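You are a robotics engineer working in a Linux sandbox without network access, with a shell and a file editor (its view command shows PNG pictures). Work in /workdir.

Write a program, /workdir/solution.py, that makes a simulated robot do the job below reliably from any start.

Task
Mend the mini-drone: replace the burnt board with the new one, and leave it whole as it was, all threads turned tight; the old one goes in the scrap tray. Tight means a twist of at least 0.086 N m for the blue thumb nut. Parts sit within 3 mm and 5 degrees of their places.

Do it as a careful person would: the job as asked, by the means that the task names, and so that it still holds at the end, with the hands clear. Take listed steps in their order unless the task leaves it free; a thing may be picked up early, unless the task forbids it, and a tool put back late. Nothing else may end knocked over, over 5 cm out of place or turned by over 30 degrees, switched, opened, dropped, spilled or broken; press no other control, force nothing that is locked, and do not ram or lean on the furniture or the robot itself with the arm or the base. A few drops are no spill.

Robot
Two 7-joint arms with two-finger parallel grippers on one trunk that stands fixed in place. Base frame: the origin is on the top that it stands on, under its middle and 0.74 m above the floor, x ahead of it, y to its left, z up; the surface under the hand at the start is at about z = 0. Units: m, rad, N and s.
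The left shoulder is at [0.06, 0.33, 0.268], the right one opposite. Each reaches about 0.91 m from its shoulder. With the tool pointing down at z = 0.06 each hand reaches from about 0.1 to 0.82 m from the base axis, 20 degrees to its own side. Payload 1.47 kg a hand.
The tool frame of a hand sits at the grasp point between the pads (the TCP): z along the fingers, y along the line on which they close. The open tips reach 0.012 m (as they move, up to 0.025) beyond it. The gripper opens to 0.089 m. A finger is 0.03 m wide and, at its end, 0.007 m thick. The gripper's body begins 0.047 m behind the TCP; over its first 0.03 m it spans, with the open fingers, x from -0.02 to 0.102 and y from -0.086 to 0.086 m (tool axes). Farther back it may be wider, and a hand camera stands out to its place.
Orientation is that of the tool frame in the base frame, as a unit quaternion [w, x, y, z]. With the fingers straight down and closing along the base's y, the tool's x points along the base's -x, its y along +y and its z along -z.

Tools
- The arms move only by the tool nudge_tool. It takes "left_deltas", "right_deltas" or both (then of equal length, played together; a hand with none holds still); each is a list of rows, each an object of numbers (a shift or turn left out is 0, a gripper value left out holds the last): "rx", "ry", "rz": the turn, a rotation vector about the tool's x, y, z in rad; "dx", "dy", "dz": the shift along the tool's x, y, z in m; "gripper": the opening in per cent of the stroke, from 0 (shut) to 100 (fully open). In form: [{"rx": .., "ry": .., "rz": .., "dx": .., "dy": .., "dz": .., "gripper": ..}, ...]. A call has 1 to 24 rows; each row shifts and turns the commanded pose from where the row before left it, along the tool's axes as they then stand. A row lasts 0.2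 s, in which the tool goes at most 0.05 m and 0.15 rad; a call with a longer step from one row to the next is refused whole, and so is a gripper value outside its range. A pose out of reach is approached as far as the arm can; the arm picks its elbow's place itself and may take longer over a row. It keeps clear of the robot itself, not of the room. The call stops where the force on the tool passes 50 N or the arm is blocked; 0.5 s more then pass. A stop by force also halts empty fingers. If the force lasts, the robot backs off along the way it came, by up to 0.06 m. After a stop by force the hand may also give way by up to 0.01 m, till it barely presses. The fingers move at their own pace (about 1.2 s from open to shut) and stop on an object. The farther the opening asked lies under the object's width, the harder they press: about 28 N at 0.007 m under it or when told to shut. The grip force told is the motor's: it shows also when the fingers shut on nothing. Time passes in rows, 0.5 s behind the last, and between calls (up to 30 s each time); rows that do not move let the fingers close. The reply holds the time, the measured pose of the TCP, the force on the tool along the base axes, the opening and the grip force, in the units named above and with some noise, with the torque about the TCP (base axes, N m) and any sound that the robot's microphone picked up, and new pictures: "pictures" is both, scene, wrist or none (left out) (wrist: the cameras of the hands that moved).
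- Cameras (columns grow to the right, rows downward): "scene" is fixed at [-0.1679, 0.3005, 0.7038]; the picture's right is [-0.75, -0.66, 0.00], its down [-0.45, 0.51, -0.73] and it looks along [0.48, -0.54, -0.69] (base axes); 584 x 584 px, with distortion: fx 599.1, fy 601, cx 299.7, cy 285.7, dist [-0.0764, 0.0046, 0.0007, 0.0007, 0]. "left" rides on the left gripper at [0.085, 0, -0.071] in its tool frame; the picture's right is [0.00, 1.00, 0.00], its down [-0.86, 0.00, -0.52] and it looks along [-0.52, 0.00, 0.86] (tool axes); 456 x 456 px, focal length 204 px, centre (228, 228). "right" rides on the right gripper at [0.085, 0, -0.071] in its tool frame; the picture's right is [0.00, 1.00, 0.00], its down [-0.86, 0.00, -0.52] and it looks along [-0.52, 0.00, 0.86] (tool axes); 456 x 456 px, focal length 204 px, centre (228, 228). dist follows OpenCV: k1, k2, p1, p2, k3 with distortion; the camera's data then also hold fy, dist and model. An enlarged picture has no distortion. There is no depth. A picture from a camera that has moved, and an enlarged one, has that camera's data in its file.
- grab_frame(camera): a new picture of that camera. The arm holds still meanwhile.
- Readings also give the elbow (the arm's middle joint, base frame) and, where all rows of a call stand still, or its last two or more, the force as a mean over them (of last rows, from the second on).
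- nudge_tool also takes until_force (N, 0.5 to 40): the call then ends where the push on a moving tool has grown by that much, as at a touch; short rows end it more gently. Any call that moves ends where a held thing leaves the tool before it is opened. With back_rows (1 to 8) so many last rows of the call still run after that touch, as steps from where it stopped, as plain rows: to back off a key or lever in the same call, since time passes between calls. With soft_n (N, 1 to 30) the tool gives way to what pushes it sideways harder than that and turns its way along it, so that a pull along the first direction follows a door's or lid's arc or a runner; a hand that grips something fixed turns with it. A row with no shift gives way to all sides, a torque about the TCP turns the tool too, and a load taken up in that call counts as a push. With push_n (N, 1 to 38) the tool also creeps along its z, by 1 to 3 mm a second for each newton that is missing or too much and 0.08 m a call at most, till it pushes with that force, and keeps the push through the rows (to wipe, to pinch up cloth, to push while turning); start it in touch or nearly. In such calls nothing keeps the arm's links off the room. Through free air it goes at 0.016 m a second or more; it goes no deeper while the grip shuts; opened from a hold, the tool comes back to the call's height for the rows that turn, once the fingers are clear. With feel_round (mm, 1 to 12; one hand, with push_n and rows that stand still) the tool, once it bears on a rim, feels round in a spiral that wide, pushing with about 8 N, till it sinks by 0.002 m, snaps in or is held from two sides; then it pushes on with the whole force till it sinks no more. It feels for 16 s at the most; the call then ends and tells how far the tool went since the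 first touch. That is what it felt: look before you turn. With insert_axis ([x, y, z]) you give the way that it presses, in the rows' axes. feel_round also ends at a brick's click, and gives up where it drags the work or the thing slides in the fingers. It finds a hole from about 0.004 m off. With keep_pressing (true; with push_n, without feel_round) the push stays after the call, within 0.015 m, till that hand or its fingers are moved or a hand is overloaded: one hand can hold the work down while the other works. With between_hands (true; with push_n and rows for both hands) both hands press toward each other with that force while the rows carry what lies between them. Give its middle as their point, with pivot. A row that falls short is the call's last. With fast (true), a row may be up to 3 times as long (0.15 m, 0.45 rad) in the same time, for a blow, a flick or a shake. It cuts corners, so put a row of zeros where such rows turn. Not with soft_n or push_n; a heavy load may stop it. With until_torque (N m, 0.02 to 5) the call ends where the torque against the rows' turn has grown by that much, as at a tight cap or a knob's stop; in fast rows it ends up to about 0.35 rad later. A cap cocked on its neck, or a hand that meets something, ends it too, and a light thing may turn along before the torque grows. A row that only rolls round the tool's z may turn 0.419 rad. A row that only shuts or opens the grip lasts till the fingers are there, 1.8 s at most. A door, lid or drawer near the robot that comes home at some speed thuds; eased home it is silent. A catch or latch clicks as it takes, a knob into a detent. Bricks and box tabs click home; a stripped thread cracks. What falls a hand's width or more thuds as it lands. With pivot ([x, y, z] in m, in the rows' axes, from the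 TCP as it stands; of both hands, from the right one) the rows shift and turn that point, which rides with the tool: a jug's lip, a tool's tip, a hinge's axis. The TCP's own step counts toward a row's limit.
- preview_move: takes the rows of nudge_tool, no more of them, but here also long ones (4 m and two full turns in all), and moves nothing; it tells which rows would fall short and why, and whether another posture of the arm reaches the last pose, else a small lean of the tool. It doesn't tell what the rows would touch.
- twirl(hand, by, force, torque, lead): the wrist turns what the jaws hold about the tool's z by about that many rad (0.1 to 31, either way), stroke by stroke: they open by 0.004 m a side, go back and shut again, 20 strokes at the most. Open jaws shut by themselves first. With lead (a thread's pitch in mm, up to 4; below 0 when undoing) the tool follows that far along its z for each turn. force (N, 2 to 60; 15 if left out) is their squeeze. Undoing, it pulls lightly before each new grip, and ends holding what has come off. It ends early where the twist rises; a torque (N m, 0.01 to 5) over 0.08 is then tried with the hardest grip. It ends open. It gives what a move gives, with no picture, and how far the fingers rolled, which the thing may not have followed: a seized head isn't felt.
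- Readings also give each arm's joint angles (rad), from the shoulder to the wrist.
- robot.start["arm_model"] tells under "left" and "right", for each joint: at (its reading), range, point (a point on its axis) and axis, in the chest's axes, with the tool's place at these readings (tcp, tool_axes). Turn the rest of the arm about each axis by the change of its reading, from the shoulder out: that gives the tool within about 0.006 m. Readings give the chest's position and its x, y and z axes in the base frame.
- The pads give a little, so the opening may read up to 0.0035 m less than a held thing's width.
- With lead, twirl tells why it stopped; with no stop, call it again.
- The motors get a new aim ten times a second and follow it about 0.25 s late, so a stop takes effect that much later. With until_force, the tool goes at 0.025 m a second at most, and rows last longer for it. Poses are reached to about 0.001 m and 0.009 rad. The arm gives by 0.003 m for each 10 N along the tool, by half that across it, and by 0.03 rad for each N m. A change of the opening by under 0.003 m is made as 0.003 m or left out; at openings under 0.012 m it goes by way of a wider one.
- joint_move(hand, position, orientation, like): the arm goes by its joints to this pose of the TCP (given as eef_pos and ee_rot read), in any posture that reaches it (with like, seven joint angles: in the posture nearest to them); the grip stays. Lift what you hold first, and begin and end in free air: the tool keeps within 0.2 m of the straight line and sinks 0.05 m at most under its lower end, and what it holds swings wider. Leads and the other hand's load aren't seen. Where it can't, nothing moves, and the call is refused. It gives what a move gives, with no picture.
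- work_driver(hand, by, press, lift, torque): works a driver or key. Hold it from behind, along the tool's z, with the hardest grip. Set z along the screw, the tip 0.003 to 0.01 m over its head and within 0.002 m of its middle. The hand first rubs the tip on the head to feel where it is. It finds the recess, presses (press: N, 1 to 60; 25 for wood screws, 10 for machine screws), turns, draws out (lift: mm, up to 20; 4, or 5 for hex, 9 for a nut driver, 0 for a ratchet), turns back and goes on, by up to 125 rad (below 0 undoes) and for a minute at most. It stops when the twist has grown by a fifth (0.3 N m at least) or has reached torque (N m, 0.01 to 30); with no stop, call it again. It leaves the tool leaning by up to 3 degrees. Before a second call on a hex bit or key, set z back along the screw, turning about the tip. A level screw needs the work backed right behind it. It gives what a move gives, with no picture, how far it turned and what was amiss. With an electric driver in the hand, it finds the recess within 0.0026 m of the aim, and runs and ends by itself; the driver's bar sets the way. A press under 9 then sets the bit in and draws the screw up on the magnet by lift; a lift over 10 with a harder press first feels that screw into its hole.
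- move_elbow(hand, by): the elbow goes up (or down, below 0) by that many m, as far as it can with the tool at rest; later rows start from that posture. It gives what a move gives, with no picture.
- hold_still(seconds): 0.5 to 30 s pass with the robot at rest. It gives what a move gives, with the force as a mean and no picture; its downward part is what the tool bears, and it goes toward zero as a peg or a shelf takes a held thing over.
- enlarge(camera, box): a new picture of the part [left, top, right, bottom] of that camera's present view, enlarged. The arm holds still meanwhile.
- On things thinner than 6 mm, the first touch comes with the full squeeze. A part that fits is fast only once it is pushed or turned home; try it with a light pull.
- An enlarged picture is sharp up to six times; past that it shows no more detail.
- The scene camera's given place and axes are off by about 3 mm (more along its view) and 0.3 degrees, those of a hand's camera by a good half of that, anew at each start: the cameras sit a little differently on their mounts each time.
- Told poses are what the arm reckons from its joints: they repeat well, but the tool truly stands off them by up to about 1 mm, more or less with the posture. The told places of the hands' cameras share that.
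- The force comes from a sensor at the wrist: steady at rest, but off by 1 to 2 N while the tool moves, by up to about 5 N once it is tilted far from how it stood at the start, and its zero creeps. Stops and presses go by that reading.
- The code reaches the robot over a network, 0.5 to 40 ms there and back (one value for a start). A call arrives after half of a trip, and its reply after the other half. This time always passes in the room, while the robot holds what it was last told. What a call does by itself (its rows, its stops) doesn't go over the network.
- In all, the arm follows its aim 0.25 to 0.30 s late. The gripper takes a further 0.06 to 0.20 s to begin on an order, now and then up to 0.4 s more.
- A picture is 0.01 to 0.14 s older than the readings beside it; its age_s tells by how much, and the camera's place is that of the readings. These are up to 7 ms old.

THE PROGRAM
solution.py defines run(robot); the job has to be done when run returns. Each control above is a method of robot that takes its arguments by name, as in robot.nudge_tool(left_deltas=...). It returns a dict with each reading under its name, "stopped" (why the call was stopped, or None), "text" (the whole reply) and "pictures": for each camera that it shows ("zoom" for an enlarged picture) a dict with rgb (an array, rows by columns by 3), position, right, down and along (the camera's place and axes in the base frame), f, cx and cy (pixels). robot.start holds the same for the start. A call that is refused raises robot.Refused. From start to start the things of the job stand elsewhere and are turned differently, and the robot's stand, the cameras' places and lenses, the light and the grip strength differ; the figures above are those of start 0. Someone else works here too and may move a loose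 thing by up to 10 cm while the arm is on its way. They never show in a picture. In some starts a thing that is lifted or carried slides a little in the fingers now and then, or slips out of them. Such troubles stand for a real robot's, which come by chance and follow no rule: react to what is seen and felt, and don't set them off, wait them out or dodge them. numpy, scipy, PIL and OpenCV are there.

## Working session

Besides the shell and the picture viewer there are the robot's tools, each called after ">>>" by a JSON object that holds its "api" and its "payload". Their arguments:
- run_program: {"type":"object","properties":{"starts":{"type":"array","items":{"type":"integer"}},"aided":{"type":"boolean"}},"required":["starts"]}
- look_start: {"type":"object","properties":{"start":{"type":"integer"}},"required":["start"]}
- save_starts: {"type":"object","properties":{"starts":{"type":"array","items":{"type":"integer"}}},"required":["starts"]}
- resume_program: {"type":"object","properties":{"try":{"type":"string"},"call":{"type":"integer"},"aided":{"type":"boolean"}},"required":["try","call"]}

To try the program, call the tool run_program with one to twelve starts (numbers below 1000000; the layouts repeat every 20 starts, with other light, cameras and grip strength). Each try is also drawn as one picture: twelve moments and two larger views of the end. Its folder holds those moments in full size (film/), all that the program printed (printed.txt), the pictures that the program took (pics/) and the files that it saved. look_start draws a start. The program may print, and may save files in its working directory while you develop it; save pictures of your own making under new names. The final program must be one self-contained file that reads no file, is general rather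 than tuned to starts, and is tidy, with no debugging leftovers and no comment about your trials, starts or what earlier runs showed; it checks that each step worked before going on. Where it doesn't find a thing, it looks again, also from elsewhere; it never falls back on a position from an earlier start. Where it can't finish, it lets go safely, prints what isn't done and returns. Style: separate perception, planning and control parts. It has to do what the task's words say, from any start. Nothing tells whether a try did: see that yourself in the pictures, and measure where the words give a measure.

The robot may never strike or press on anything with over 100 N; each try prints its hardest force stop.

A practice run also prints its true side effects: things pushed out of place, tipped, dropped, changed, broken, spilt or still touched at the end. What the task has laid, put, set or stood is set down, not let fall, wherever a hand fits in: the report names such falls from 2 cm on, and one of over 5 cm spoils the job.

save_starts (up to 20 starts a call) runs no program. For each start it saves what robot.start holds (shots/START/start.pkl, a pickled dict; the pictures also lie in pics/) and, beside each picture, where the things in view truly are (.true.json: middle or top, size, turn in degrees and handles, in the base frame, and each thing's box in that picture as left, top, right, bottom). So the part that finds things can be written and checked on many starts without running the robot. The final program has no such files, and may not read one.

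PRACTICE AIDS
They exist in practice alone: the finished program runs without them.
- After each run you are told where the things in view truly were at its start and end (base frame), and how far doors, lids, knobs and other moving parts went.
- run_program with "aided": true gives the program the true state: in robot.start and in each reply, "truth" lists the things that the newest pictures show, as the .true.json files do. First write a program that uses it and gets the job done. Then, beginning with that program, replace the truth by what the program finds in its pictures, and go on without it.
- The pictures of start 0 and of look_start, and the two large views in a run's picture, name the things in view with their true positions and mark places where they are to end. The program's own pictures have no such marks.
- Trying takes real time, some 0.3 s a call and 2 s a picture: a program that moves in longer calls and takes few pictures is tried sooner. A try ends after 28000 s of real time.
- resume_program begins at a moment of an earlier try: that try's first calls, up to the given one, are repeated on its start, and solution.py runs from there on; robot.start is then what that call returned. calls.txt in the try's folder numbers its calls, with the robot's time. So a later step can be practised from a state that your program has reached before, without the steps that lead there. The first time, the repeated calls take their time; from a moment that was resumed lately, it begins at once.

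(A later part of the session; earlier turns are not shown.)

View /workdir/view/a.png

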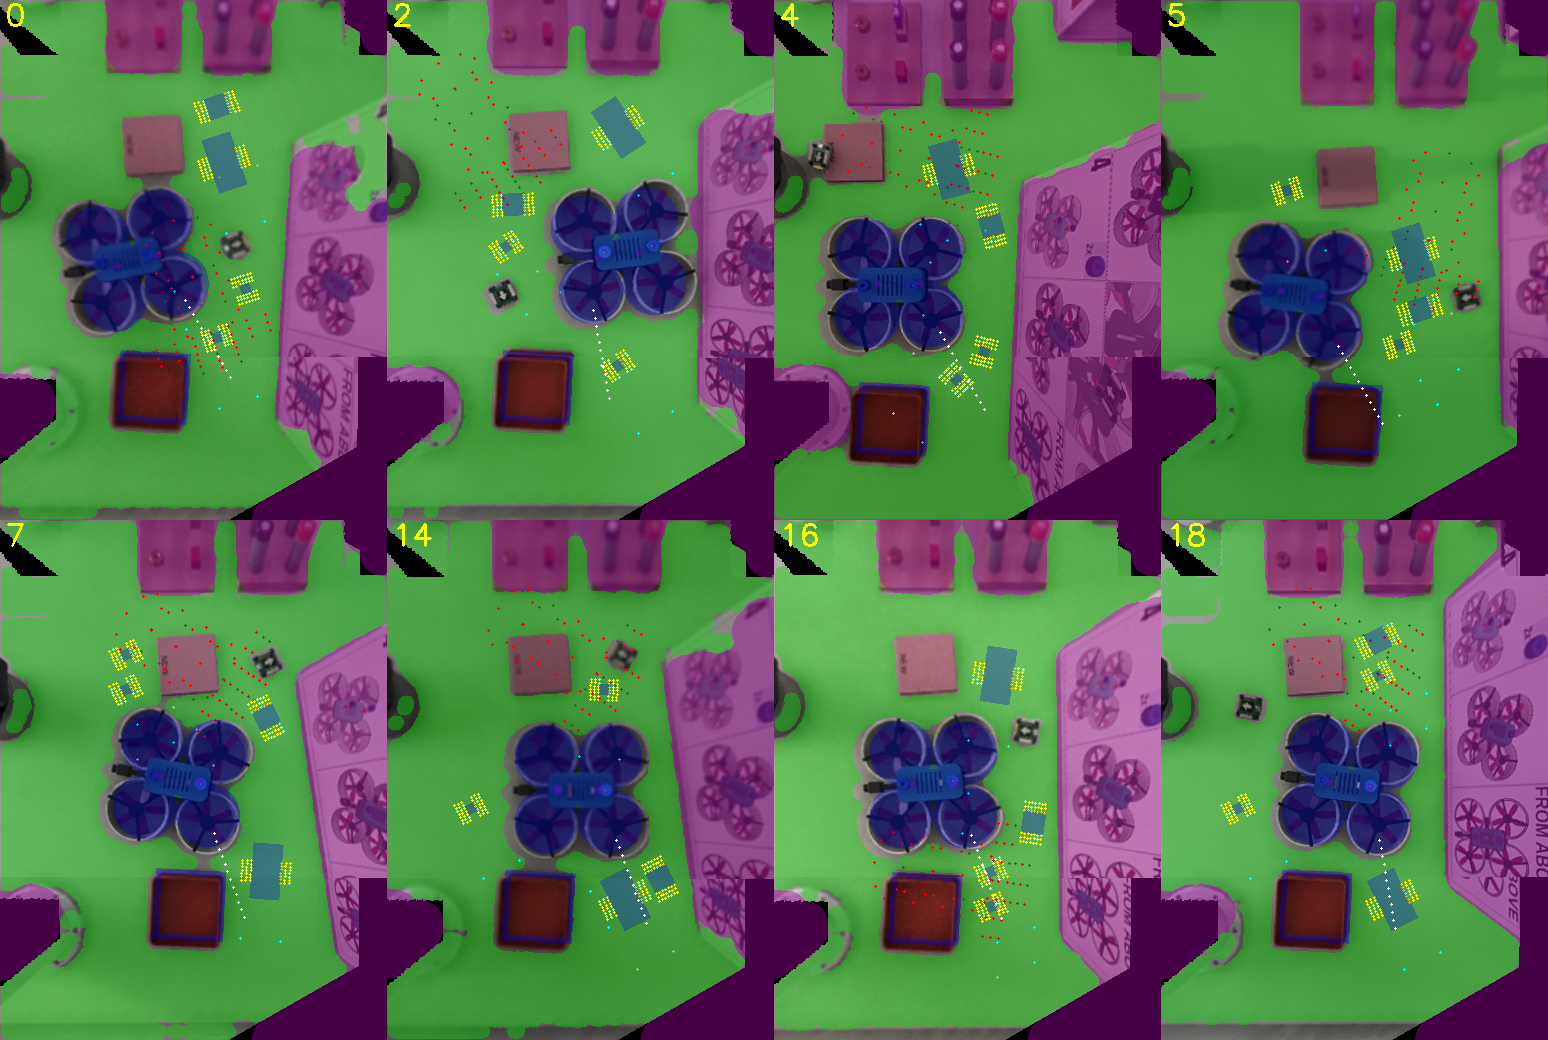

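>>> {"api": "run_program", "payload": {"starts": [4,5,6,7,8,9,11,12,13,14,15,19], "aided": true}}

```text
start 4: the program ran to its end; ended at 420 s after 264 calls; force stops 0; side effects: none; picture: runs/020_start4/film.png
truly, at the start (base frame, m): ducted frame middle [0.188, -0.147, 0.03], turned -90.0 degrees; new board middle [0.074, 0.039, 0.011], turned -17.0 degrees; drone canopy middle [0.189, -0.147, 0.043], turned -90.0 degrees; blue thumb nut middle [0.158, -0.147, 0.059], turned -90.0 degrees; blue thumb nut middle [0.22, -0.147, 0.059], turned -90.0 degrees; burnt board middle [0.189, -0.147, 0.038], turned -90.0 degrees; scrap tray top [0.18, -0.35, 0.004], turned -93.0 degrees; mini-drone leaflet middle [0.461, -0.208, 0.133], turned -93.0 degrees; lithium cell middle [0.331, 0.143, 0.041], turned -90.0 degrees; lithium cell middle [0.279, 0.143, 0.041], turned -90.0 degrees; lithium cell middle [0.331, 0.195, 0.041], turned -90.0 degrees; scrap tray middle [0.18, -0.35, 0.011], turned -93.0 degrees; lithium cell middle [0.279, 0.195, 0.041], turned -90.0 degrees; cell stand middle [0.305, 0.195, 0.009], turned -90.0 degrees; spares pad middle [0.121, 0.048, 0.004], turned -89.0 degrees; red socket cap middle [0.193, 0.16, 0.014], turned -90.0 degrees
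truly, at the end (base frame, m): ducted frame middle [0.188, -0.146, 0.03], turned -88.0 degrees; new board middle [0.074, 0.039, 0.011], turned -17.0 degrees; drone canopy middle [0.242, 0.025, 0.01], turned -88.0 degrees; blue thumb nut middle [0.314, -0.248, 0.006], turned -133.0 degrees; blue thumb nut middle [0.284, -0.29, 0.006], turned -162.0 degrees; burnt board middle [0.2, -0.352, 0.009], turned -93.0 degrees; scrap tray top [0.18, -0.35, 0.004], turned -93.0 degrees; spares pad middle [0.121, 0.048, 0.004], turned -89.0 degrees; scrap tray middle [0.18, -0.35, 0.011], turned -93.0 degrees; brass thumb nut middle [0.137, 0.16, 0.012], turned 90.0 degrees; red socket cap middle [0.193, 0.16, 0.014], turned -90.0 degrees; lithium cell middle [0.279, 0.143, 0.041], turned -90.0 degrees; mini-drone leaflet middle [0.461, -0.208, 0.133], turned -93.0 degrees; lithium cell middle [0.331, 0.143, 0.041], turned -90.0 degrees; small parts board middle [0.165, 0.195, 0.01], turned -90.0 degrees; lithium cell middle [0.279, 0.195, 0.041], turned -90.0 degrees
done: look over the table
done: take off the first nut
done: take off the second nut
done: take off the canopy
scrap the burnt board: the scrap tray isn't in view
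done: scrap the burnt board
put on the new board: the arm didn't get through: out of reach
put on the new board: the arm didn't get through: out of reach
put on the new board: the arm didn't get through: out of reach
put on the new board: the arm didn't get through: out of reach
put on the new board: the arm didn't get through: out of reach
put on the new board: the arm didn't get through: out of reach
put on the new board: the arm didn't get through: out of reach
put on the new board: the arm didn't get through: out of reach
not done: put on the new board, put on the canopy, put on the first nut, put on the second nut, tighten the first nut, tighten the second nut, inspect the drone
calls 264 wall 835

start 5: the program ran to its end; ended at 815 s after 504 calls; force stops 0; side effects: none; picture: runs/020_start5/film.png
truly, at the start (base frame, m): ducted frame middle [0.211, -0.162, 0.03], turned -98.0 degrees; new board middle [0.458, -0.169, 0.005], turned -76.0 degrees; drone canopy middle [0.212, -0.162, 0.043], turned -98.0 degrees; blue thumb nut middle [0.181, -0.158, 0.059], turned -98.0 degrees; blue thumb nut middle [0.243, -0.166, 0.059], turned -98.0 degrees; burnt board middle [0.212, -0.162, 0.038], turned -98.0 degrees; scrap tray top [0.28, -0.35, 0.004], turned -93.0 degrees; scrap tray middle [0.28, -0.35, 0.011], turned -93.0 degrees; mini-drone leaflet middle [0.61, -0.151, 0.133], turned -89.0 degrees; lithium cell middle [0.431, 0.143, 0.041], turned -90.0 degrees; lithium cell middle [0.379, 0.143, 0.041], turned -90.0 degrees; lithium cell middle [0.431, 0.195, 0.041], turned -90.0 degrees; spares pad middle [0.28, 0.01, 0.004], turned -86.0 degrees; lithium cell middle [0.379, 0.195, 0.041], turned -90.0 degrees; cell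 stand middle [0.405, 0.195, 0.009], turned -90.0 degrees; lithium cell middle [0.431, 0.247, 0.041], turned -90.0 degrees
truly, at the end (base frame, m): ducted frame middle [0.21, -0.16, 0.03], turned -94.0 degrees; new board middle [0.211, -0.161, 0.038], turned -94.0 degrees; drone canopy middle [0.212, -0.161, 0.043], turned -94.0 degrees; blue thumb nut middle [0.18, -0.158, 0.059], turned 77.0 degrees; blue thumb nut middle [0.242, -0.163, 0.059], turned 75.0 degrees; burnt board middle [0.281, -0.33, 0.009], turned 177.0 degrees; scrap tray top [0.28, -0.35, 0.004], turned -93.0 degrees; spares pad middle [0.28, 0.01, 0.004], turned -86.0 degrees; scrap tray middle [0.28, -0.35, 0.011], turned -93.0 degrees; lithium cell middle [0.379, 0.143, 0.041], turned -90.0 degrees; brass thumb nut middle [0.237, 0.16, 0.012], turned 90.0 degrees; red socket cap middle [0.293, 0.16, 0.014], turned -90.0 degrees; mini-drone leaflet middle [0.61, -0.151, 0.133], turned -89.0 degrees; lithium cell middle [0.431, 0.143, 0.041], turned -90.0 degrees; small parts board middle [0.265, 0.195, 0.01], turned -90.0 degrees; lithium cell middle [0.379, 0.195, 0.041], turned -90.0 degrees
done: look over the table
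done: take off the first nut
done: take off the second nut
done: take off the canopy
scrap the burnt board: the burnt board isn't seen in the tray
done: scrap the burnt board
done: put on the new board
done: put on the canopy
done: put on the first nut
done: put on the second nut
done: tighten the first nut
done: tighten the second nut
done: inspect the drone
calls 504 wall 1981

start 6: the program ran to its end; ended at 927 s after 595 calls; force stops 0; side effects: none; picture: runs/020_start6/film.png
truly, at the start (base frame, m): ducted frame middle [0.236, -0.102, 0.03], turned -89.0 degrees; new board middle [0.374, -0.105, 0.005], turned 124.0 degrees; drone canopy middle [0.237, -0.102, 0.043], turned -89.0 degrees; blue thumb nut middle [0.206, -0.103, 0.059], turned -89.0 degrees; blue thumb nut middle [0.268, -0.102, 0.059], turned -89.0 degrees; burnt board middle [0.237, -0.102, 0.038], turned -89.0 degrees; scrap tray top [0.23, -0.3, 0.004], turned -93.0 degrees; mini-drone leaflet middle [0.548, -0.091, 0.133], turned -86.0 degrees; lithium cell middle [0.381, 0.193, 0.041], turned -90.0 degrees; scrap tray middle [0.23, -0.3, 0.011], turned -93.0 degrees; lithium cell middle [0.329, 0.193, 0.041], turned -90.0 degrees; spares pad middle [0.23, 0.06, 0.004], turned -86.0 degrees; cell stand middle [0.355, 0.245, 0.009], turned -90.0 degrees; red socket cap middle [0.243, 0.21, 0.014], turned -90.0 degrees; small parts board middle [0.215, 0.245, 0.01], turned -90.0 degrees
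truly, at the end (base frame, m): ducted frame middle [0.234, -0.101, 0.03], turned -85.0 degrees; new board middle [0.235, -0.101, 0.038], turned -85.0 degrees; drone canopy middle [0.235, -0.101, 0.043], turned -85.0 degrees; blue thumb nut middle [0.204, -0.104, 0.059], turned 81.0 degrees; blue thumb nut middle [0.266, -0.098, 0.059], turned 83.0 degrees; burnt board middle [0.228, -0.301, 0.009], turned -93.0 degrees; scrap tray top [0.23, -0.3, 0.004], turned -93.0 degrees; spares pad middle [0.23, 0.06, 0.004], turned -86.0 degrees; scrap tray middle [0.23, -0.3, 0.011], turned -93.0 degrees; mini-drone leaflet middle [0.548, -0.091, 0.133], turned -86.0 degrees; lithium cell middle [0.329, 0.193, 0.041], turned -90.0 degrees; lithium cell middle [0.381, 0.193, 0.041], turned -90.0 degrees; red socket cap middle [0.243, 0.21, 0.014], turned -90.0 degrees; brass thumb nut middle [0.187, 0.21, 0.012], turned 90.0 degrees; lithium cell middle [0.329, 0.245, 0.041], turned -90.0 degrees; lithium cell middle [0.381, 0.245, 0.041], turned -90.0 degrees
done: look over the table
done: take off the first nut
done: take off the second nut
done: take off the canopy
done: scrap the burnt board
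done: put on the new board
put on the canopy: the canopy doesn't go onto its seat
done: put on the canopy
done: put on the first nut
put on the second nut: the fingers missed the second nut
done: put on the second nut
done: tighten the first nut
done: tighten the second nut
done: inspect the drone
calls 595 wall 2225

start 7: the program ran to its end; ended at 875 s after 538 calls; force stops 0; side effects: none; picture: runs/020_start7/film.png
truly, at the start (base frame, m): ducted frame middle [0.267, -0.113, 0.03], turned -101.0 degrees; new board middle [0.399, 0.062, 0.005], turned 116.0 degrees; drone canopy middle [0.268, -0.113, 0.043], turned -101.0 degrees; blue thumb nut middle [0.237, -0.107, 0.059], turned -101.0 degrees; blue thumb nut middle [0.298, -0.119, 0.059], turned -101.0 degrees; burnt board middle [0.268, -0.113, 0.038], turned -101.0 degrees; scrap tray top [0.28, -0.3, 0.004], turned -93.0 degrees; mini-drone leaflet middle [0.568, -0.152, 0.133], turned -82.0 degrees; lithium cell middle [0.431, 0.193, 0.041], turned -90.0 degrees; scrap tray middle [0.28, -0.3, 0.011], turned -93.0 degrees; lithium cell middle [0.379, 0.193, 0.041], turned -90.0 degrees; spares pad middle [0.28, 0.06, 0.004], turned -86.0 degrees; lithium cell middle [0.431, 0.245, 0.041], turned -90.0 degrees; lithium cell middle [0.379, 0.245, 0.041], turned -90.0 degrees; cell stand middle [0.405, 0.245, 0.009], turned -90.0 degrees; red socket cap middle [0.293, 0.21, 0.014], turned -90.0 degrees
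truly, at the end (base frame, m): ducted frame middle [0.267, -0.114, 0.03], turned -109.0 degrees; new board middle [0.269, -0.114, 0.038], turned -109.0 degrees; drone canopy middle [0.268, -0.114, 0.043], turned -108.0 degrees; blue thumb nut middle [0.239, -0.104, 0.059], turned 78.0 degrees; blue thumb nut middle [0.298, -0.124, 0.059], turned -74.0 degrees; burnt board middle [0.281, -0.3, 0.009], turned 177.0 degrees; scrap tray top [0.28, -0.3, 0.004], turned -93.0 degrees; scrap tray middle [0.28, -0.3, 0.011], turned -93.0 degrees; spares pad middle [0.28, 0.06, 0.004], turned -86.0 degrees; mini-drone leaflet middle [0.568, -0.152, 0.133], turned -82.0 degrees; lithium cell middle [0.379, 0.193, 0.041], turned -90.0 degrees; lithium cell middle [0.431, 0.193, 0.041], turned -90.0 degrees; red socket cap middle [0.293, 0.21, 0.014], turned -90.0 degrees; brass thumb nut middle [0.237, 0.21, 0.012], turned 90.0 degrees; lithium cell middle [0.379, 0.245, 0.041], turned -90.0 degrees; small parts board middle [0.265, 0.245, 0.01], turned -90.0 degrees
done: look over the table
done: take off the first nut
done: take off the second nut
done: take off the canopy
done: scrap the burnt board
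done: put on the new board
done: put on the canopy
done: put on the first nut
done: put on the second nut
done: tighten the first nut
tighten the second nut: the second nut isn't where it was
done: tighten the second nut
done: inspect the drone
calls 538 wall 2237

start 8: the program ran to its end; ended at 832 s after 512 calls; force stops 0; side effects: none; picture: runs/020_start8/film.png
truly, at the start (base frame, m): ducted frame middle [0.288, -0.127, 0.03], turned -93.0 degrees; new board middle [0.148, 0.02, 0.013], turned -42.0 degrees; drone canopy middle [0.289, -0.127, 0.043], turned -93.0 degrees; blue thumb nut middle [0.258, -0.126, 0.059], turned -93.0 degrees; blue thumb nut middle [0.32, -0.129, 0.059], turned -93.0 degrees; burnt board middle [0.289, -0.127, 0.038], turned -93.0 degrees; scrap tray top [0.23, -0.3, 0.004], turned -93.0 degrees; mini-drone leaflet middle [0.564, -0.056, 0.133], turned -91.0 degrees; lithium cell middle [0.381, 0.193, 0.041], turned -90.0 degrees; lithium cell middle [0.329, 0.193, 0.041], turned -90.0 degrees; lithium cell middle [0.381, 0.245, 0.041], turned -90.0 degrees; scrap tray middle [0.23, -0.3, 0.011], turned -93.0 degrees; lithium cell middle [0.329, 0.245, 0.041], turned -90.0 degrees; cell stand middle [0.355, 0.245, 0.009], turned -90.0 degrees; spares pad middle [0.167, 0.046, 0.004], turned -93.0 degrees; lithium cell middle [0.381, 0.297, 0.041], turned -90.0 degrees
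truly, at the end (base frame, m): ducted frame middle [0.288, -0.126, 0.03], turned -89.0 degrees; new board middle [0.289, -0.126, 0.038], turned -89.0 degrees; drone canopy middle [0.289, -0.126, 0.043], turned 91.0 degrees; blue thumb nut middle [0.258, -0.126, 0.059], turned 101.0 degrees; blue thumb nut middle [0.32, -0.125, 0.059], turned 74.0 degrees; burnt board middle [0.23, -0.299, 0.009], turned -93.0 degrees; scrap tray top [0.23, -0.3, 0.004], turned -93.0 degrees; mini-drone leaflet middle [0.564, -0.056, 0.133], turned -91.0 degrees; scrap tray middle [0.23, -0.3, 0.011], turned -93.0 degrees; spares pad middle [0.167, 0.046, 0.004], turned -93.0 degrees; lithium cell middle [0.329, 0.193, 0.041], turned -90.0 degrees; lithium cell middle [0.381, 0.193, 0.041], turned -90.0 degrees; red socket cap middle [0.243, 0.21, 0.014], turned -90.0 degrees; lithium cell middle [0.329, 0.245, 0.041], turned -90.0 degrees; brass thumb nut middle [0.187, 0.21, 0.012], turned 90.0 degrees; lithium cell middle [0.381, 0.245, 0.041], turned -90.0 degrees
done: look over the table
done: take off the first nut
done: take off the second nut
take off the canopy: the canopy slipped out of the fingers
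done: take off the canopy
done: scrap the burnt board
done: put on the new board
done: put on the canopy
done: put on the first nut
done: put on the second nut
done: tighten the first nut
done: tighten the second nut
done: inspect the drone
calls 511 wall 2060

start 9: the program ran to its end; ended at 1246 s after 957 calls; force stops 0; side effects: none; picture: runs/020_start9/film.png
truly, at the start (base frame, m): ducted frame middle [0.207, -0.162, 0.03], turned -80.0 degrees; new board middle [0.249, -0.001, 0.011], turned -155.0 degrees; drone canopy middle [0.208, -0.162, 0.043], turned -80.0 degrees; blue thumb nut middle [0.177, -0.167, 0.059], turned -80.0 degrees; blue thumb nut middle [0.238, -0.157, 0.059], turned -80.0 degrees; burnt board middle [0.208, -0.162, 0.038], turned -80.0 degrees; scrap tray top [0.28, -0.35, 0.004], turned -93.0 degrees; mini-drone leaflet middle [0.531, -0.173, 0.133], turned -99.0 degrees; lithium cell middle [0.431, 0.143, 0.041], turned -90.0 degrees; lithium cell middle [0.379, 0.143, 0.041], turned -90.0 degrees; spares pad middle [0.29, 0.023, 0.004], turned -68.0 degrees; lithium cell middle [0.431, 0.195, 0.041], turned -90.0 degrees; lithium cell middle [0.379, 0.195, 0.041], turned -90.0 degrees; cell stand middle [0.405, 0.195, 0.009], turned -90.0 degrees; red socket cap middle [0.293, 0.16, 0.014], turned -90.0 degrees; scrap tray middle [0.28, -0.35, 0.011], turned -93.0 degrees
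truly, at the end (base frame, m): ducted frame middle [0.207, -0.161, 0.03], turned -78.0 degrees; new board middle [0.388, -0.164, 0.005], turned -2.0 degrees; drone canopy middle [0.377, -0.08, 0.01], turned 72.0 degrees; blue thumb nut middle [0.355, -0.217, 0.006], turned -121.0 degrees; blue thumb nut middle [0.191, 0.046, 0.006], turned 103.0 degrees; burnt board middle [0.281, -0.33, 0.009], turned 177.0 degrees; scrap tray top [0.28, -0.35, 0.004], turned -93.0 degrees; mini-drone leaflet middle [0.531, -0.173, 0.133], turned -99.0 degrees; spares pad middle [0.29, 0.023, 0.004], turned -68.0 degrees; scrap tray middle [0.28, -0.35, 0.011], turned -93.0 degrees; lithium cell middle [0.379, 0.143, 0.041], turned -90.0 degrees; lithium cell middle [0.431, 0.143, 0.041], turned -90.0 degrees; red socket cap middle [0.293, 0.16, 0.014], turned -90.0 degrees; lithium cell middle [0.379, 0.195, 0.041], turned -90.0 degrees; lithium cell middle [0.431, 0.195, 0.041], turned -90.0 degrees; brass thumb nut middle [0.237, 0.16, 0.012], turned 90.0 degrees
done: look over the table
done: take off the first nut
done: take off the second nut
done: take off the canopy
done: scrap the burnt board
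put on the new board: the new board can't be taken square
put on the new board: the new board can't be taken square
put on the new board: the new board can't be taken square
put on the new board: the new board can't be taken square
put on the new board: the new board can't be taken square
put on the new board: the new board can't be taken square
put on the new board: the new board can't be taken square
put on the new board: the new board can't be taken square
not done: put on the new board, put on the canopy, put on the first nut, put on the second nut, tighten the first nut, tighten the second nut, inspect the drone
calls 957 wall 2089

start 11: the program ran to its end; ended at 808 s after 503 calls; force stops 0; side effects: none; picture: runs/020_start11/film.png
truly, at the start (base frame, m): ducted frame middle [0.267, -0.115, 0.03], turned -98.0 degrees; new board middle [0.139, 0.111, 0.011], turned 121.0 degrees; drone canopy middle [0.268, -0.115, 0.043], turned -98.0 degrees; blue thumb nut middle [0.237, -0.111, 0.059], turned -98.0 degrees; blue thumb nut middle [0.299, -0.12, 0.059], turned -98.0 degrees; burnt board middle [0.268, -0.115, 0.038], turned -98.0 degrees; scrap tray top [0.23, -0.3, 0.004], turned -93.0 degrees; mini-drone leaflet middle [0.55, -0.087, 0.133], turned -93.0 degrees; lithium cell middle [0.381, 0.193, 0.041], turned -90.0 degrees; lithium cell middle [0.329, 0.193, 0.041], turned -90.0 degrees; lithium cell middle [0.381, 0.245, 0.041], turned -90.0 degrees; scrap tray middle [0.23, -0.3, 0.011], turned -93.0 degrees; lithium cell middle [0.329, 0.245, 0.041], turned -90.0 degrees; cell stand middle [0.355, 0.245, 0.009], turned -90.0 degrees; lithium cell middle [0.381, 0.297, 0.041], turned -90.0 degrees; lithium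 cell middle [0.329, 0.297, 0.041], turned -90.0 degrees
truly, at the end (base frame, m): ducted frame middle [0.27, -0.116, 0.03], turned -95.0 degrees; new board middle [0.271, -0.116, 0.038], turned -94.0 degrees; drone canopy middle [0.271, -0.116, 0.043], turned -94.0 degrees; blue thumb nut middle [0.24, -0.113, 0.059], turned 63.0 degrees; blue thumb nut middle [0.302, -0.118, 0.059], turned -62.0 degrees; burnt board middle [0.228, -0.3, 0.009], turned -93.0 degrees; scrap tray top [0.23, -0.3, 0.004], turned -93.0 degrees; mini-drone leaflet middle [0.55, -0.087, 0.133], turned -93.0 degrees; scrap tray middle [0.23, -0.3, 0.011], turned -93.0 degrees; spares pad middle [0.192, 0.098, 0.004], turned -72.0 degrees; lithium cell middle [0.329, 0.193, 0.041], turned -90.0 degrees; lithium cell middle [0.381, 0.193, 0.041], turned -90.0 degrees; red socket cap middle [0.243, 0.21, 0.014], turned -90.0 degrees; brass thumb nut middle [0.187, 0.21, 0.012], turned 90.0 degrees; lithium cell middle [0.329, 0.245, 0.041], turned -90.0 degrees; lithium cell middle [0.381, 0.245, 0.041], turned -90.0 degrees
done: look over the table
done: take off the first nut
done: take off the second nut
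done: take off the canopy
done: scrap the burnt board
done: put on the new board
done: put on the canopy
done: put on the first nut
done: put on the second nut
done: tighten the first nut
done: tighten the second nut
done: inspect the drone
calls 503 wall 1955

start 12: the program ran to its end; ended at 943 s after 633 calls; force stops 0; side effects: none; picture: runs/020_start12/film.png
truly, at the start (base frame, m): ducted frame middle [0.229, -0.12, 0.03], turned -98.0 degrees; new board middle [0.223, 0.056, 0.013], turned -39.0 degrees; drone canopy middle [0.23, -0.12, 0.043], turned -98.0 degrees; blue thumb nut middle [0.199, -0.116, 0.059], turned -98.0 degrees; blue thumb nut middle [0.261, -0.125, 0.059], turned -98.0 degrees; burnt board middle [0.23, -0.12, 0.038], turned -98.0 degrees; scrap tray top [0.23, -0.3, 0.004], turned -93.0 degrees; mini-drone leaflet middle [0.501, -0.173, 0.133], turned -104.0 degrees; scrap tray middle [0.23, -0.3, 0.011], turned -93.0 degrees; lithium cell middle [0.381, 0.193, 0.041], turned -90.0 degrees; lithium cell middle [0.329, 0.193, 0.041], turned -90.0 degrees; lithium cell middle [0.381, 0.245, 0.041], turned -90.0 degrees; lithium cell middle [0.329, 0.245, 0.041], turned -90.0 degrees; spares pad middle [0.185, 0.088, 0.004], turned -93.0 degrees; cell stand middle [0.355, 0.245, 0.009], turned -90.0 degrees; red socket cap middle [0.243, 0.21, 0.014], turned -90.0 degrees
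truly, at the end (base frame, m): ducted frame middle [0.232, -0.119, 0.03], turned -97.0 degrees; new board middle [0.233, -0.119, 0.038], turned -97.0 degrees; drone canopy middle [0.234, -0.119, 0.043], turned -97.0 degrees; blue thumb nut middle [0.203, -0.115, 0.059], turned -79.0 degrees; blue thumb nut middle [0.264, -0.123, 0.063], turned -67.0 degrees; burnt board middle [0.23, -0.3, 0.009], turned -93.0 degrees; scrap tray top [0.23, -0.3, 0.004], turned -93.0 degrees; scrap tray middle [0.23, -0.3, 0.011], turned -93.0 degrees; spares pad middle [0.185, 0.088, 0.004], turned -93.0 degrees; mini-drone leaflet middle [0.501, -0.173, 0.133], turned -104.0 degrees; lithium cell middle [0.329, 0.193, 0.041], turned -90.0 degrees; red socket cap middle [0.243, 0.21, 0.014], turned -90.0 degrees; lithium cell middle [0.381, 0.193, 0.041], turned -90.0 degrees; brass thumb nut middle [0.187, 0.21, 0.012], turned 90.0 degrees; lithium cell middle [0.329, 0.245, 0.041], turned -90.0 degrees; small parts board middle [0.215, 0.245, 0.01], turned -90.0 degrees
done: look over the table
done: take off the first nut
done: take off the second nut
done: take off the canopy
done: scrap the burnt board
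done: put on the new board
done: put on the canopy
done: put on the first nut
done: put on the second nut
done: tighten the first nut
tighten the second nut: the second nut is out of reach
tighten the second nut: the second nut is out of reach
tighten the second nut: the second nut isn't on its stud
done: put on the second nut
tighten the second nut: the second nut isn't on its stud
done: put on the second nut
tighten the second nut: the second nut isn't on its stud
done: put on the second nut
tighten the second nut: the second nut isn't on its stud
done: put on the second nut
tighten the second nut: the second nut isn't on its stud
done: put on the second nut
tighten the second nut: the second nut isn't on its stud
not done: put on the second nut, tighten the second nut, inspect the drone
calls 633 wall 1957

start 13: the program ran to its end; ended at 843 s after 527 calls; force stops 0; side effects: none; picture: runs/020_start13/film.png
truly, at the start (base frame, m): ducted frame middle [0.19, -0.119, 0.03], turned -78.0 degrees; new board middle [0.272, 0.136, 0.013], turned 5.0 degrees; drone canopy middle [0.191, -0.119, 0.043], turned -78.0 degrees; blue thumb nut middle [0.16, -0.126, 0.059], turned -78.0 degrees; blue thumb nut middle [0.221, -0.113, 0.059], turned -78.0 degrees; burnt board middle [0.191, -0.119, 0.038], turned -78.0 degrees; scrap tray top [0.23, -0.3, 0.004], turned -93.0 degrees; scrap tray middle [0.23, -0.3, 0.011], turned -93.0 degrees; mini-drone leaflet middle [0.459, -0.155, 0.133], turned -88.0 degrees; lithium cell middle [0.381, 0.193, 0.041], turned -90.0 degrees; lithium cell middle [0.329, 0.193, 0.041], turned -90.0 degrees; spares pad middle [0.264, 0.091, 0.004], turned -71.0 degrees; lithium cell middle [0.381,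 0.245, 0.041], turned -90.0 degrees; lithium cell middle [0.329, 0.245, 0.041], turned -90.0 degrees; cell stand middle [0.355, 0.245, 0.009], turned -90.0 degrees; lithium cell middle [0.381, 0.297, 0.041], turned -90.0 degrees
truly, at the end (base frame, m): ducted frame middle [0.192, -0.122, 0.03], turned -76.0 degrees; new board middle [0.193, -0.122, 0.038], turned -76.0 degrees; drone canopy middle [0.193, -0.122, 0.043], turned -76.0 degrees; blue thumb nut middle [0.163, -0.129, 0.059], turned -66.0 degrees; blue thumb nut middle [0.223, -0.114, 0.059], turned -60.0 degrees; burnt board middle [0.231, -0.301, 0.009], turned -93.0 degrees; scrap tray top [0.23, -0.3, 0.004], turned -93.0 degrees; mini-drone leaflet middle [0.459, -0.155, 0.133], turned -88.0 degrees; scrap tray middle [0.23, -0.3, 0.011], turned -93.0 degrees; spares pad middle [0.264, 0.091, 0.004], turned -71.0 degrees; lithium cell middle [0.329, 0.193, 0.041], turned -90.0 degrees; red socket cap middle [0.243, 0.21, 0.014], turned -90.0 degrees; brass thumb nut middle [0.187, 0.21, 0.012], turned 90.0 degrees; lithium cell middle [0.381, 0.193, 0.041], turned -90.0 degrees; lithium cell middle [0.329, 0.245, 0.041], turned -90.0 degrees; small parts board middle [0.215, 0.245, 0.01], turned -90.0 degrees
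done: look over the table
done: take off the first nut
done: take off the second nut
done: take off the canopy
done: scrap the burnt board
done: put on the new board
done: put on the canopy
done: put on the first nut
done: put on the second nut
done: tighten the first nut
done: tighten the second nut
done: inspect the drone
calls 527 wall 2097

start 14: the program ran to its end; ended at 1288 s after 951 calls; force stops 0; side effects: none; picture: runs/020_start14/film.png
truly, at the start (base frame, m): ducted frame middle [0.29, -0.127, 0.03], turned -90.0 degrees; new board middle [0.352, 0.073, 0.005], turned -121.0 degrees; drone canopy middle [0.291, -0.127, 0.043], turned -90.0 degrees; blue thumb nut middle [0.26, -0.127, 0.059], turned -90.0 degrees; blue thumb nut middle [0.322, -0.127, 0.059], turned -90.0 degrees; burnt board middle [0.291, -0.127, 0.038], turned -90.0 degrees; scrap tray top [0.23, -0.3, 0.004], turned -93.0 degrees; mini-drone leaflet middle [0.538, -0.121, 0.133], turned -82.0 degrees; scrap tray middle [0.23, -0.3, 0.011], turned -93.0 degrees; lithium cell middle [0.381, 0.193, 0.041], turned -90.0 degrees; lithium cell middle [0.329, 0.193, 0.041], turned -90.0 degrees; lithium cell middle [0.381, 0.245, 0.041], turned -90.0 degrees; spares pad middle [0.23, 0.06, 0.004], turned -86.0 degrees; lithium cell middle [0.329, 0.245, 0.041], turned -90.0 degrees; cell stand middle [0.355, 0.245, 0.009], turned -90.0 degrees; lithium cell middle [0.381, 0.297, 0.041], turned -90.0 degrees
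truly, at the end (base frame, m): ducted frame middle [0.289, -0.128, 0.03], turned -88.0 degrees; new board middle [0.42, -0.227, 0.005], turned -177.0 degrees; drone canopy middle [0.358, -0.29, 0.01], turned -58.0 degrees; blue thumb nut middle [0.325, 0.026, 0.006], turned 132.0 degrees; blue thumb nut middle [0.126, -0.153, 0.006], turned 101.0 degrees; burnt board middle [0.228, -0.301, 0.009], turned -93.0 degrees; scrap tray top [0.23, -0.3, 0.004], turned -93.0 degrees; mini-drone leaflet middle [0.538, -0.121, 0.133], turned -82.0 degrees; scrap tray middle [0.23, -0.3, 0.011], turned -93.0 degrees; spares pad middle [0.23, 0.06, 0.004], turned -86.0 degrees
done: look over the table
done: take off the first nut
done: take off the second nut
done: take off the canopy
done: scrap the burnt board
put on the new board: the new board can't be taken square
put on the new board: the new board can't be taken square
put on the new board: the new board can't be taken square
put on the new board: the new board can't be taken square
put on the new board: the new board can't be taken square
put on the new board: the new board can't be taken square
put on the new board: the new board can't be taken square
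put on the new board: the new board can't be taken square
not done: put on the new board, put on the canopy, put on the first nut, put on the second nut, tighten the first nut, tighten the second nut, inspect the drone
calls 951 wall 2152

start 15: the program ran to its end; ended at 806 s after 492 calls; force stops 0; side effects: none; picture: runs/020_start15/film.png
truly, at the start (base frame, m): ducted frame middle [0.211, -0.156, 0.03], turned -88.0 degrees; new board middle [0.398, -0.119, 0.005], turned 22.0 degrees; drone canopy middle [0.212, -0.156, 0.043], turned -88.0 degrees; blue thumb nut middle [0.181, -0.158, 0.059], turned -88.0 degrees; blue thumb nut middle [0.243, -0.155, 0.059], turned -88.0 degrees; burnt board middle [0.212, -0.156, 0.038], turned -88.0 degrees; scrap tray top [0.28, -0.35, 0.004], turned -93.0 degrees; scrap tray middle [0.28, -0.35, 0.011], turned -93.0 degrees; mini-drone leaflet middle [0.611, -0.158, 0.133], turned -90.0 degrees; spares pad middle [0.28, 0.01, 0.004], turned -86.0 degrees; lithium cell middle [0.379, 0.143, 0.041], turned -90.0 degrees; lithium cell middle [0.431, 0.143, 0.041], turned -90.0 degrees; lithium cell middle [0.379, 0.195, 0.041], turned -90.0 degrees; lithium cell middle [0.431, 0.195, 0.041], turned -90.0 degrees; red socket cap middle [0.293, 0.16, 0.014], turned -90.0 degrees; cell stand middle [0.405, 0.195, 0.009], turned -90.0 degrees
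truly, at the end (base frame, m): ducted frame middle [0.21, -0.157, 0.03], turned -86.0 degrees; new board middle [0.211, -0.156, 0.038], turned -86.0 degrees; drone canopy middle [0.212, -0.156, 0.043], turned -86.0 degrees; blue thumb nut middle [0.18, -0.159, 0.059], turned 51.0 degrees; blue thumb nut middle [0.242, -0.154, 0.059], turned 88.0 degrees; burnt board middle [0.281, -0.33, 0.009], turned 177.0 degrees; scrap tray top [0.28, -0.35, 0.004], turned -93.0 degrees; spares pad middle [0.28, 0.01, 0.004], turned -86.0 degrees; scrap tray middle [0.28, -0.35, 0.011], turned -93.0 degrees; lithium cell middle [0.379, 0.143, 0.041], turned -90.0 degrees; brass thumb nut middle [0.237, 0.16, 0.012], turned 90.0 degrees; red socket cap middle [0.293, 0.16, 0.014], turned -90.0 degrees; mini-drone leaflet middle [0.611, -0.158, 0.133], turned -90.0 degrees; lithium cell middle [0.431, 0.143, 0.041], turned -90.0 degrees; small parts board middle [0.265, 0.195, 0.01], turned -90.0 degrees; lithium cell middle [0.379, 0.195, 0.041], turned -90.0 degrees
done: look over the table
done: take off the first nut
done: take off the second nut
done: take off the canopy
done: scrap the burnt board
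done: put on the new board
done: put on the canopy
done: put on the first nut
done: put on the second nut
done: tighten the first nut
done: tighten the second nut
done: inspect the drone
calls 492 wall 1983

start 19: the program ran to its end; ended at 844 s after 525 calls; force stops 0; side effects: none; picture: runs/020_start19/film.png
truly, at the start (base frame, m): ducted frame middle [0.326, -0.125, 0.03], turned -92.0 degrees; new board middle [0.315, 0.03, 0.005], turned -29.0 degrees; drone canopy middle [0.327, -0.125, 0.043], turned -92.0 degrees; blue thumb nut middle [0.296, -0.124, 0.059], turned -92.0 degrees; blue thumb nut middle [0.358, -0.126, 0.059], turned -92.0 degrees; burnt board middle [0.327, -0.125, 0.038], turned -92.0 degrees; scrap tray top [0.23, -0.3, 0.004], turned -93.0 degrees; mini-drone leaflet middle [0.569, -0.115, 0.133], turned -90.0 degrees; scrap tray middle [0.23, -0.3, 0.011], turned -93.0 degrees; lithium cell middle [0.381, 0.193, 0.041], turned -90.0 degrees; lithium cell middle [0.329, 0.193, 0.041], turned -90.0 degrees; lithium cell middle [0.381, 0.245, 0.041], turned -90.0 degrees; lithium cell middle [0.329, 0.245, 0.041], turned -90.0 degrees; lithium cell middle [0.381, 0.297, 0.041], turned -90.0 degrees; cell stand middle [0.355, 0.245, 0.009], turned -90.0 degrees; spares pad middle [0.23, 0.06, 0.004], turned -86.0 degrees
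truly, at the end (base frame, m): ducted frame middle [0.326, -0.126, 0.03], turned -89.0 degrees; new board middle [0.327, -0.126, 0.038], turned -89.0 degrees; drone canopy middle [0.327, -0.126, 0.043], turned -89.0 degrees; blue thumb nut middle [0.296, -0.127, 0.059], turned 83.0 degrees; blue thumb nut middle [0.358, -0.125, 0.059], turned 117.0 degrees; burnt board middle [0.231, -0.3, 0.009], turned -93.0 degrees; scrap tray top [0.23, -0.3, 0.004], turned -93.0 degrees; mini-drone leaflet middle [0.569, -0.115, 0.133], turned -90.0 degrees; scrap tray middle [0.23, -0.3, 0.011], turned -93.0 degrees; spares pad middle [0.23, 0.06, 0.004], turned -86.0 degrees; lithium cell middle [0.381, 0.193, 0.041], turned -90.0 degrees; lithium cell middle [0.329, 0.193, 0.041], turned -90.0 degrees; red socket cap middle [0.243, 0.21, 0.014], turned -90.0 degrees; lithium cell middle [0.381, 0.245, 0.041], turned -90.0 degrees; lithium cell middle [0.329, 0.245, 0.041], turned -90.0 degrees; cell stand middle [0.355, 0.245, 0.009], turned -90.0 degrees
done: look over the table
done: take off the first nut
done: take off the second nut
done: take off the canopy
done: scrap the burnt board
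done: put on the new board
done: put on the canopy
done: put on the first nut
done: put on the second nut
done: tighten the first nut
done: tighten the second nut
done: inspect the drone
calls 525 wall 2116
```

```bash
cd /workdir && cat dev/ctx.sh; for s in 9 14; do echo "== $s"; awk '/##### done: scrap/{f=1} f' runs/020_start$s/log.txt | grep -E 'held_as|check_grip|fit board 2|#####|preview.*short' | head -24 | cut -c1-170; done
```

```text
#!/bin/sh
# ctx.sh RUN 'message regex' BEFORE [truth regex] [AFTER] [COLS]: log before the first such message
sed 's/stops so far: [0-9]*, the hardest at [0-9]* N//; s/; the commanded pose is now the measured one//; s/ T \[[^]]*\]//; s/np.float64//' runs/$1/log.txt | grep -v ' preview [0-9]* ok' | awk -v keep="${4:-NONE}" '/^ +truth/{ if($0 !~ keep) next; if(last[$2 $3 $4]==$0) next; last[$2 $3 $4]=$0 } {print}' | grep -m1 -B$3 -A${5:-0} "$2" | cut -c1-${6:-170}
== 9
##### done: scrap the burnt board
    fit board 2 from [246.9 -1.3 2.0] y119.4 t0.0 to [249.6 -0.6 5.9] y116.0 t17.3 0.41 
    fit board 2 from [247.8 -1.3 8.0] y119.4 t0.0 to [250.4 -0.5 7.2] y114.9 t21.7 0.92 
    held_as [-0.2817  0.     26.5079] -0.0
    check_grip (0.0, array([-0.2817,  0.    , 26.5079]), np.float64(-0.0))
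    check_grip (0.03, array([-0.2817,  0.    , 26.5079]), np.float64(-0.0))
    check_grip (0.04, array([-0.2817,  0.    , 26.5079]), np.float64(-0.0))
    fit board 2 from [388.6 -164.6 -0.0] y-95.0 t0.0 to [388.4 -164.7 0.9] y-94.9 t0.7 0.97 
    held_as [-0.6012 -0.     26.0954] 0.3
    check_grip (0.0, array([-0.6012, -0.    , 26.0954]), np.float64(0.3))
    check_grip (0.01, array([-0.6012, -0.    , 26.0954]), np.float64(0.3))
    check_grip (0.01, array([-0.6012, -0.    , 26.0954]), np.float64(0.3))
    fit board 2 from [387.7 -164.9 -0.0] y-95.2 t0.0 to [387.6 -164.8 0.4] y-95.1 t0.3 0.98 
    held_as [-0.0848  0.     26.6978] 0.1
    check_grip (0.0, array([-0.0848,  0.    , 26.6978]), np.float64(0.1))
    check_grip (0.01, array([-0.0848,  0.    , 26.6978]), np.float64(0.1))
    check_grip (0.01, array([-0.0848,  0.    , 26.6978]), np.float64(0.1))
    fit board 2 from [388.8 -164.7 -0.0] y-95.1 t0.0 to [388.8 -164.6 0.1] y-95.1 t0.2 0.99 
    held_as [-0.1803  0.     26.7986] 0.1
    check_grip (0.0, array([-0.1803,  0.    , 26.7986]), np.float64(0.1))
    check_grip (0.03, array([-0.1803,  0.    , 26.7986]), np.float64(0.1))
    check_grip (0.02, array([-0.1803,  0.    , 26.7986]), np.float64(0.1))
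##### put on the new board: the new board can't be taken square
    fit board 2 from [388.0 -164.1 -0.0] y-94.9 t0.0 to [387.9 -164.2 0.4] y-94.9 t0.4 0.99 
== 14
##### done: scrap the burnt board
    fit board 2 from [351.5 72.4 2.0] y149.5 t0.0 to [351.3 72.4 0.2] y149.6 t0.6 0.89 
    held_as [ 0.2318  0.     26.6003] 0.1
    check_grip (0.0, array([ 0.2318,  0.    , 26.6003]), np.float64(0.1))
    check_grip (0.02, array([ 0.2318,  0.    , 26.6003]), np.float64(0.1))
    check_grip (0.06, array([ 0.2318,  0.    , 26.6003]), np.float64(0.1))
    fit board 2 from [378.0 13.6 -0.0] y89.6 t0.0 to [378.0 13.7 -0.4] y89.6 t0.2 0.96 
    held_as [-0.0785 -0.     25.9015] 0.0
    check_grip (0.0, array([-0.0785, -0.    , 25.9015]), np.float64(0.0))
    check_grip (0.02, array([-0.0785, -0.    , 25.9015]), np.float64(0.0))
    check_grip (0.04, array([-0.0785, -0.    , 25.9015]), np.float64(0.0))
    fit board 2 from [378.0 13.8 -0.0] y89.7 t0.0 to [378.1 13.9 -0.6] y89.7 t0.1 0.96 
    held_as [-0.4142  0.     26.1997] 0.1
    check_grip (0.0, array([-0.4142,  0.    , 26.1997]), np.float64(0.1))
    check_grip (0.02, array([-0.4142,  0.    , 26.1997]), np.float64(0.1))
    check_grip (0.01, array([-0.4142,  0.    , 26.1997]), np.float64(0.1))
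    fit board 2 from [377.8 13.8 -0.0] y89.7 t0.0 to [377.8 13.8 0.0] y89.7 t0.3 0.97 
    held_as [-0.315   0.     25.9005] 0.1
    check_grip (0.0, array([-0.315 ,  0.    , 25.9005]), np.float64(0.1))
    check_grip (0.02, array([-0.315 ,  0.    , 25.9005]), np.float64(0.1))
    check_grip (0.03, array([-0.315 ,  0.    , 25.9005]), np.float64(0.1))
##### put on the new board: the new board can't be taken square
    fit board 2 from [378.1 13.6 -0.0] y89.7 t0.0 to [378.1 13.7 -0.3] y89.7 t0.3 0.98 
    held_as [ 0.0986  0.     26.5008] -0.0
```

```bash
cd /workdir && awk '/##### done: take off the canopy/{f=1} f' runs/020_start4/log.txt | grep -v 'truth' | grep -n -E 'fit tray|#####|out of reach|short|survey|candid|move_' | sed -E 's/F \[[^]]*\] T \[[^]]*\]//' | head -24 | cut -c1-260
```

```text
1:##### done: take off the canopy
2:168 move_ 0  {'hand': 'left', 'by': 0.2} t=302.5 [0.2408, 0.0253, 0.0695] q7 1.059 E [0.0731, 0.3041, 0.564] w 0.0579  left hand out of reach, approached as far as the arm can: row 1
31:183 preview 5 fall short: row 4, 5 (row 4: the arm would meet the other arm; short by 0.009 m and 0.0 rad; no clear posture reaches the last pose from here; it does
36:    fit tray 1 from [177.0 -349.1 0.0] y86.4 t0.0 to [179.5 -350.6 0.0] y87.1 t0.0 0.87 
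57:    fit tray 2 from [177.0 -349.1 0.0] y86.4 t0.0 to [179.4 -350.4 -0.0] y87.2 t0.0 0.31 
58:##### scrap the burnt board: the scrap tray isn't in view
61:200 move_ 0  {'hand': 'left', 'by': 0.2} t=342.9 [0.251, -0.2815, 0.1419] q7 2.039 E [0.1349, 0.12, 0.4649] w 0.0544  left hand out of reach, approached as far as the arm can: row 1
69:    fit tray 2 from [177.0 -349.1 0.0] y86.4 t0.0 to [179.6 -350.3 -0.0] y86.9 t0.0 0.5 
73:##### done: scrap the burnt board
74:206 move_ 0  {'hand': 'left', 'by': 0.2} t=348.5 [0.2508, -0.2815, 0.1419] q7 2.039 E [0.1351, 0.1199, 0.4648] w 0.0544  left hand out of reach, approached as far as the arm can: row 1
82:    survey ('[186.0 -144.5 33.0] y-180.0 t0.0', '[176.9 -351.9 12.0] y86.6 t0.0', '[121.6 46.7 8.0] y1.5 t0.0')
83:    candidates ['[268.6 158.6 2.0] y125.5 t0.0', '[183.0 -134.0 2.0] y-30.0 t0.0', '[184.5 -165.5 2.0] y-150.0 t0.0', '[124.5 -140.0 2.0] y0.0 t0.0']
95:217 preview 6 fall short: row 4 (row 4: the arm would meet the other arm; short by 0.004 m and 0.0 rad; another posture of the arm reaches the last pose)
191:233 nudge 18   t=395.6 [0.1244, -0.1407, 0.1247] q7 -0.799 E [0.11, 0.2401, 0.547] w 0.0888  left hand out of reach, approached as far as the arm can: row 1 (row 1: the arm would meet the other arm; short by 0.01 m and 0.0 rad)
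192:##### put on the new board: the arm didn't get through: out of reach
194:235 nudge 2   t=397.1 [0.1245, -0.1407, 0.1246] q7 -0.799 w 0.0888  left hand out of reach, approached as far as the arm can: row 1 (row 1: the arm would meet the other arm; short by 0.01 m and 0.0 rad)
195:236 move_ 0  {'hand': 'left', 'by': 0.2} t=397.9 [0.1245, -0.1407, 0.1246] q7 -0.799 E [0.111, 0.2398, 0.547] w 0.0888  left hand out of reach, approached as far as the arm can: row 1
196:237 nudge 15   t=398.7 [0.1245, -0.1407, 0.1246] q7 -0.799 E [0.111, 0.2398, 0.547] w 0.0888  left hand out of reach, approached as far as the arm can: row 1 (row 1: the arm would meet the other arm; short by 0.01 m and 0.0 rad)
197:##### put on the new board: the arm didn't get through: out of reach
199:239 nudge 2   t=400.3 [0.1245, -0.1407, 0.1246] q7 -0.799 w 0.0888  left hand out of reach, approached as far as the arm can: row 1 (row 1: the arm would meet the other arm; short by 0.01 m and 0.0 rad)
200:240 move_ 0  {'hand': 'left', 'by': 0.2} t=401.1 [0.1245, -0.1407, 0.1246] q7 -0.799 E [0.111, 0.2398, 0.547] w 0.0888  left hand out of reach, approached as far as the arm can: row 1
201:241 nudge 15   t=401.9 [0.1245, -0.1407, 0.1246] q7 -0.799 E [0.111, 0.2398, 0.547] w 0.0888  left hand out of reach, approached as far as the arm can: row 1 (row 1: the arm would meet the other arm; short by 0.01 m and 0.0 rad)
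202:##### put on the new board: the arm didn't get through: out of reach
204:243 nudge 2   t=403.4 [0.1245, -0.1407, 0.1246] q7 -0.799 w 0.0888  left hand out of reach, approached as far as the arm can: row 1 (row 1: the arm would meet the other arm; short by 0.01 m and 0.0 rad)
```

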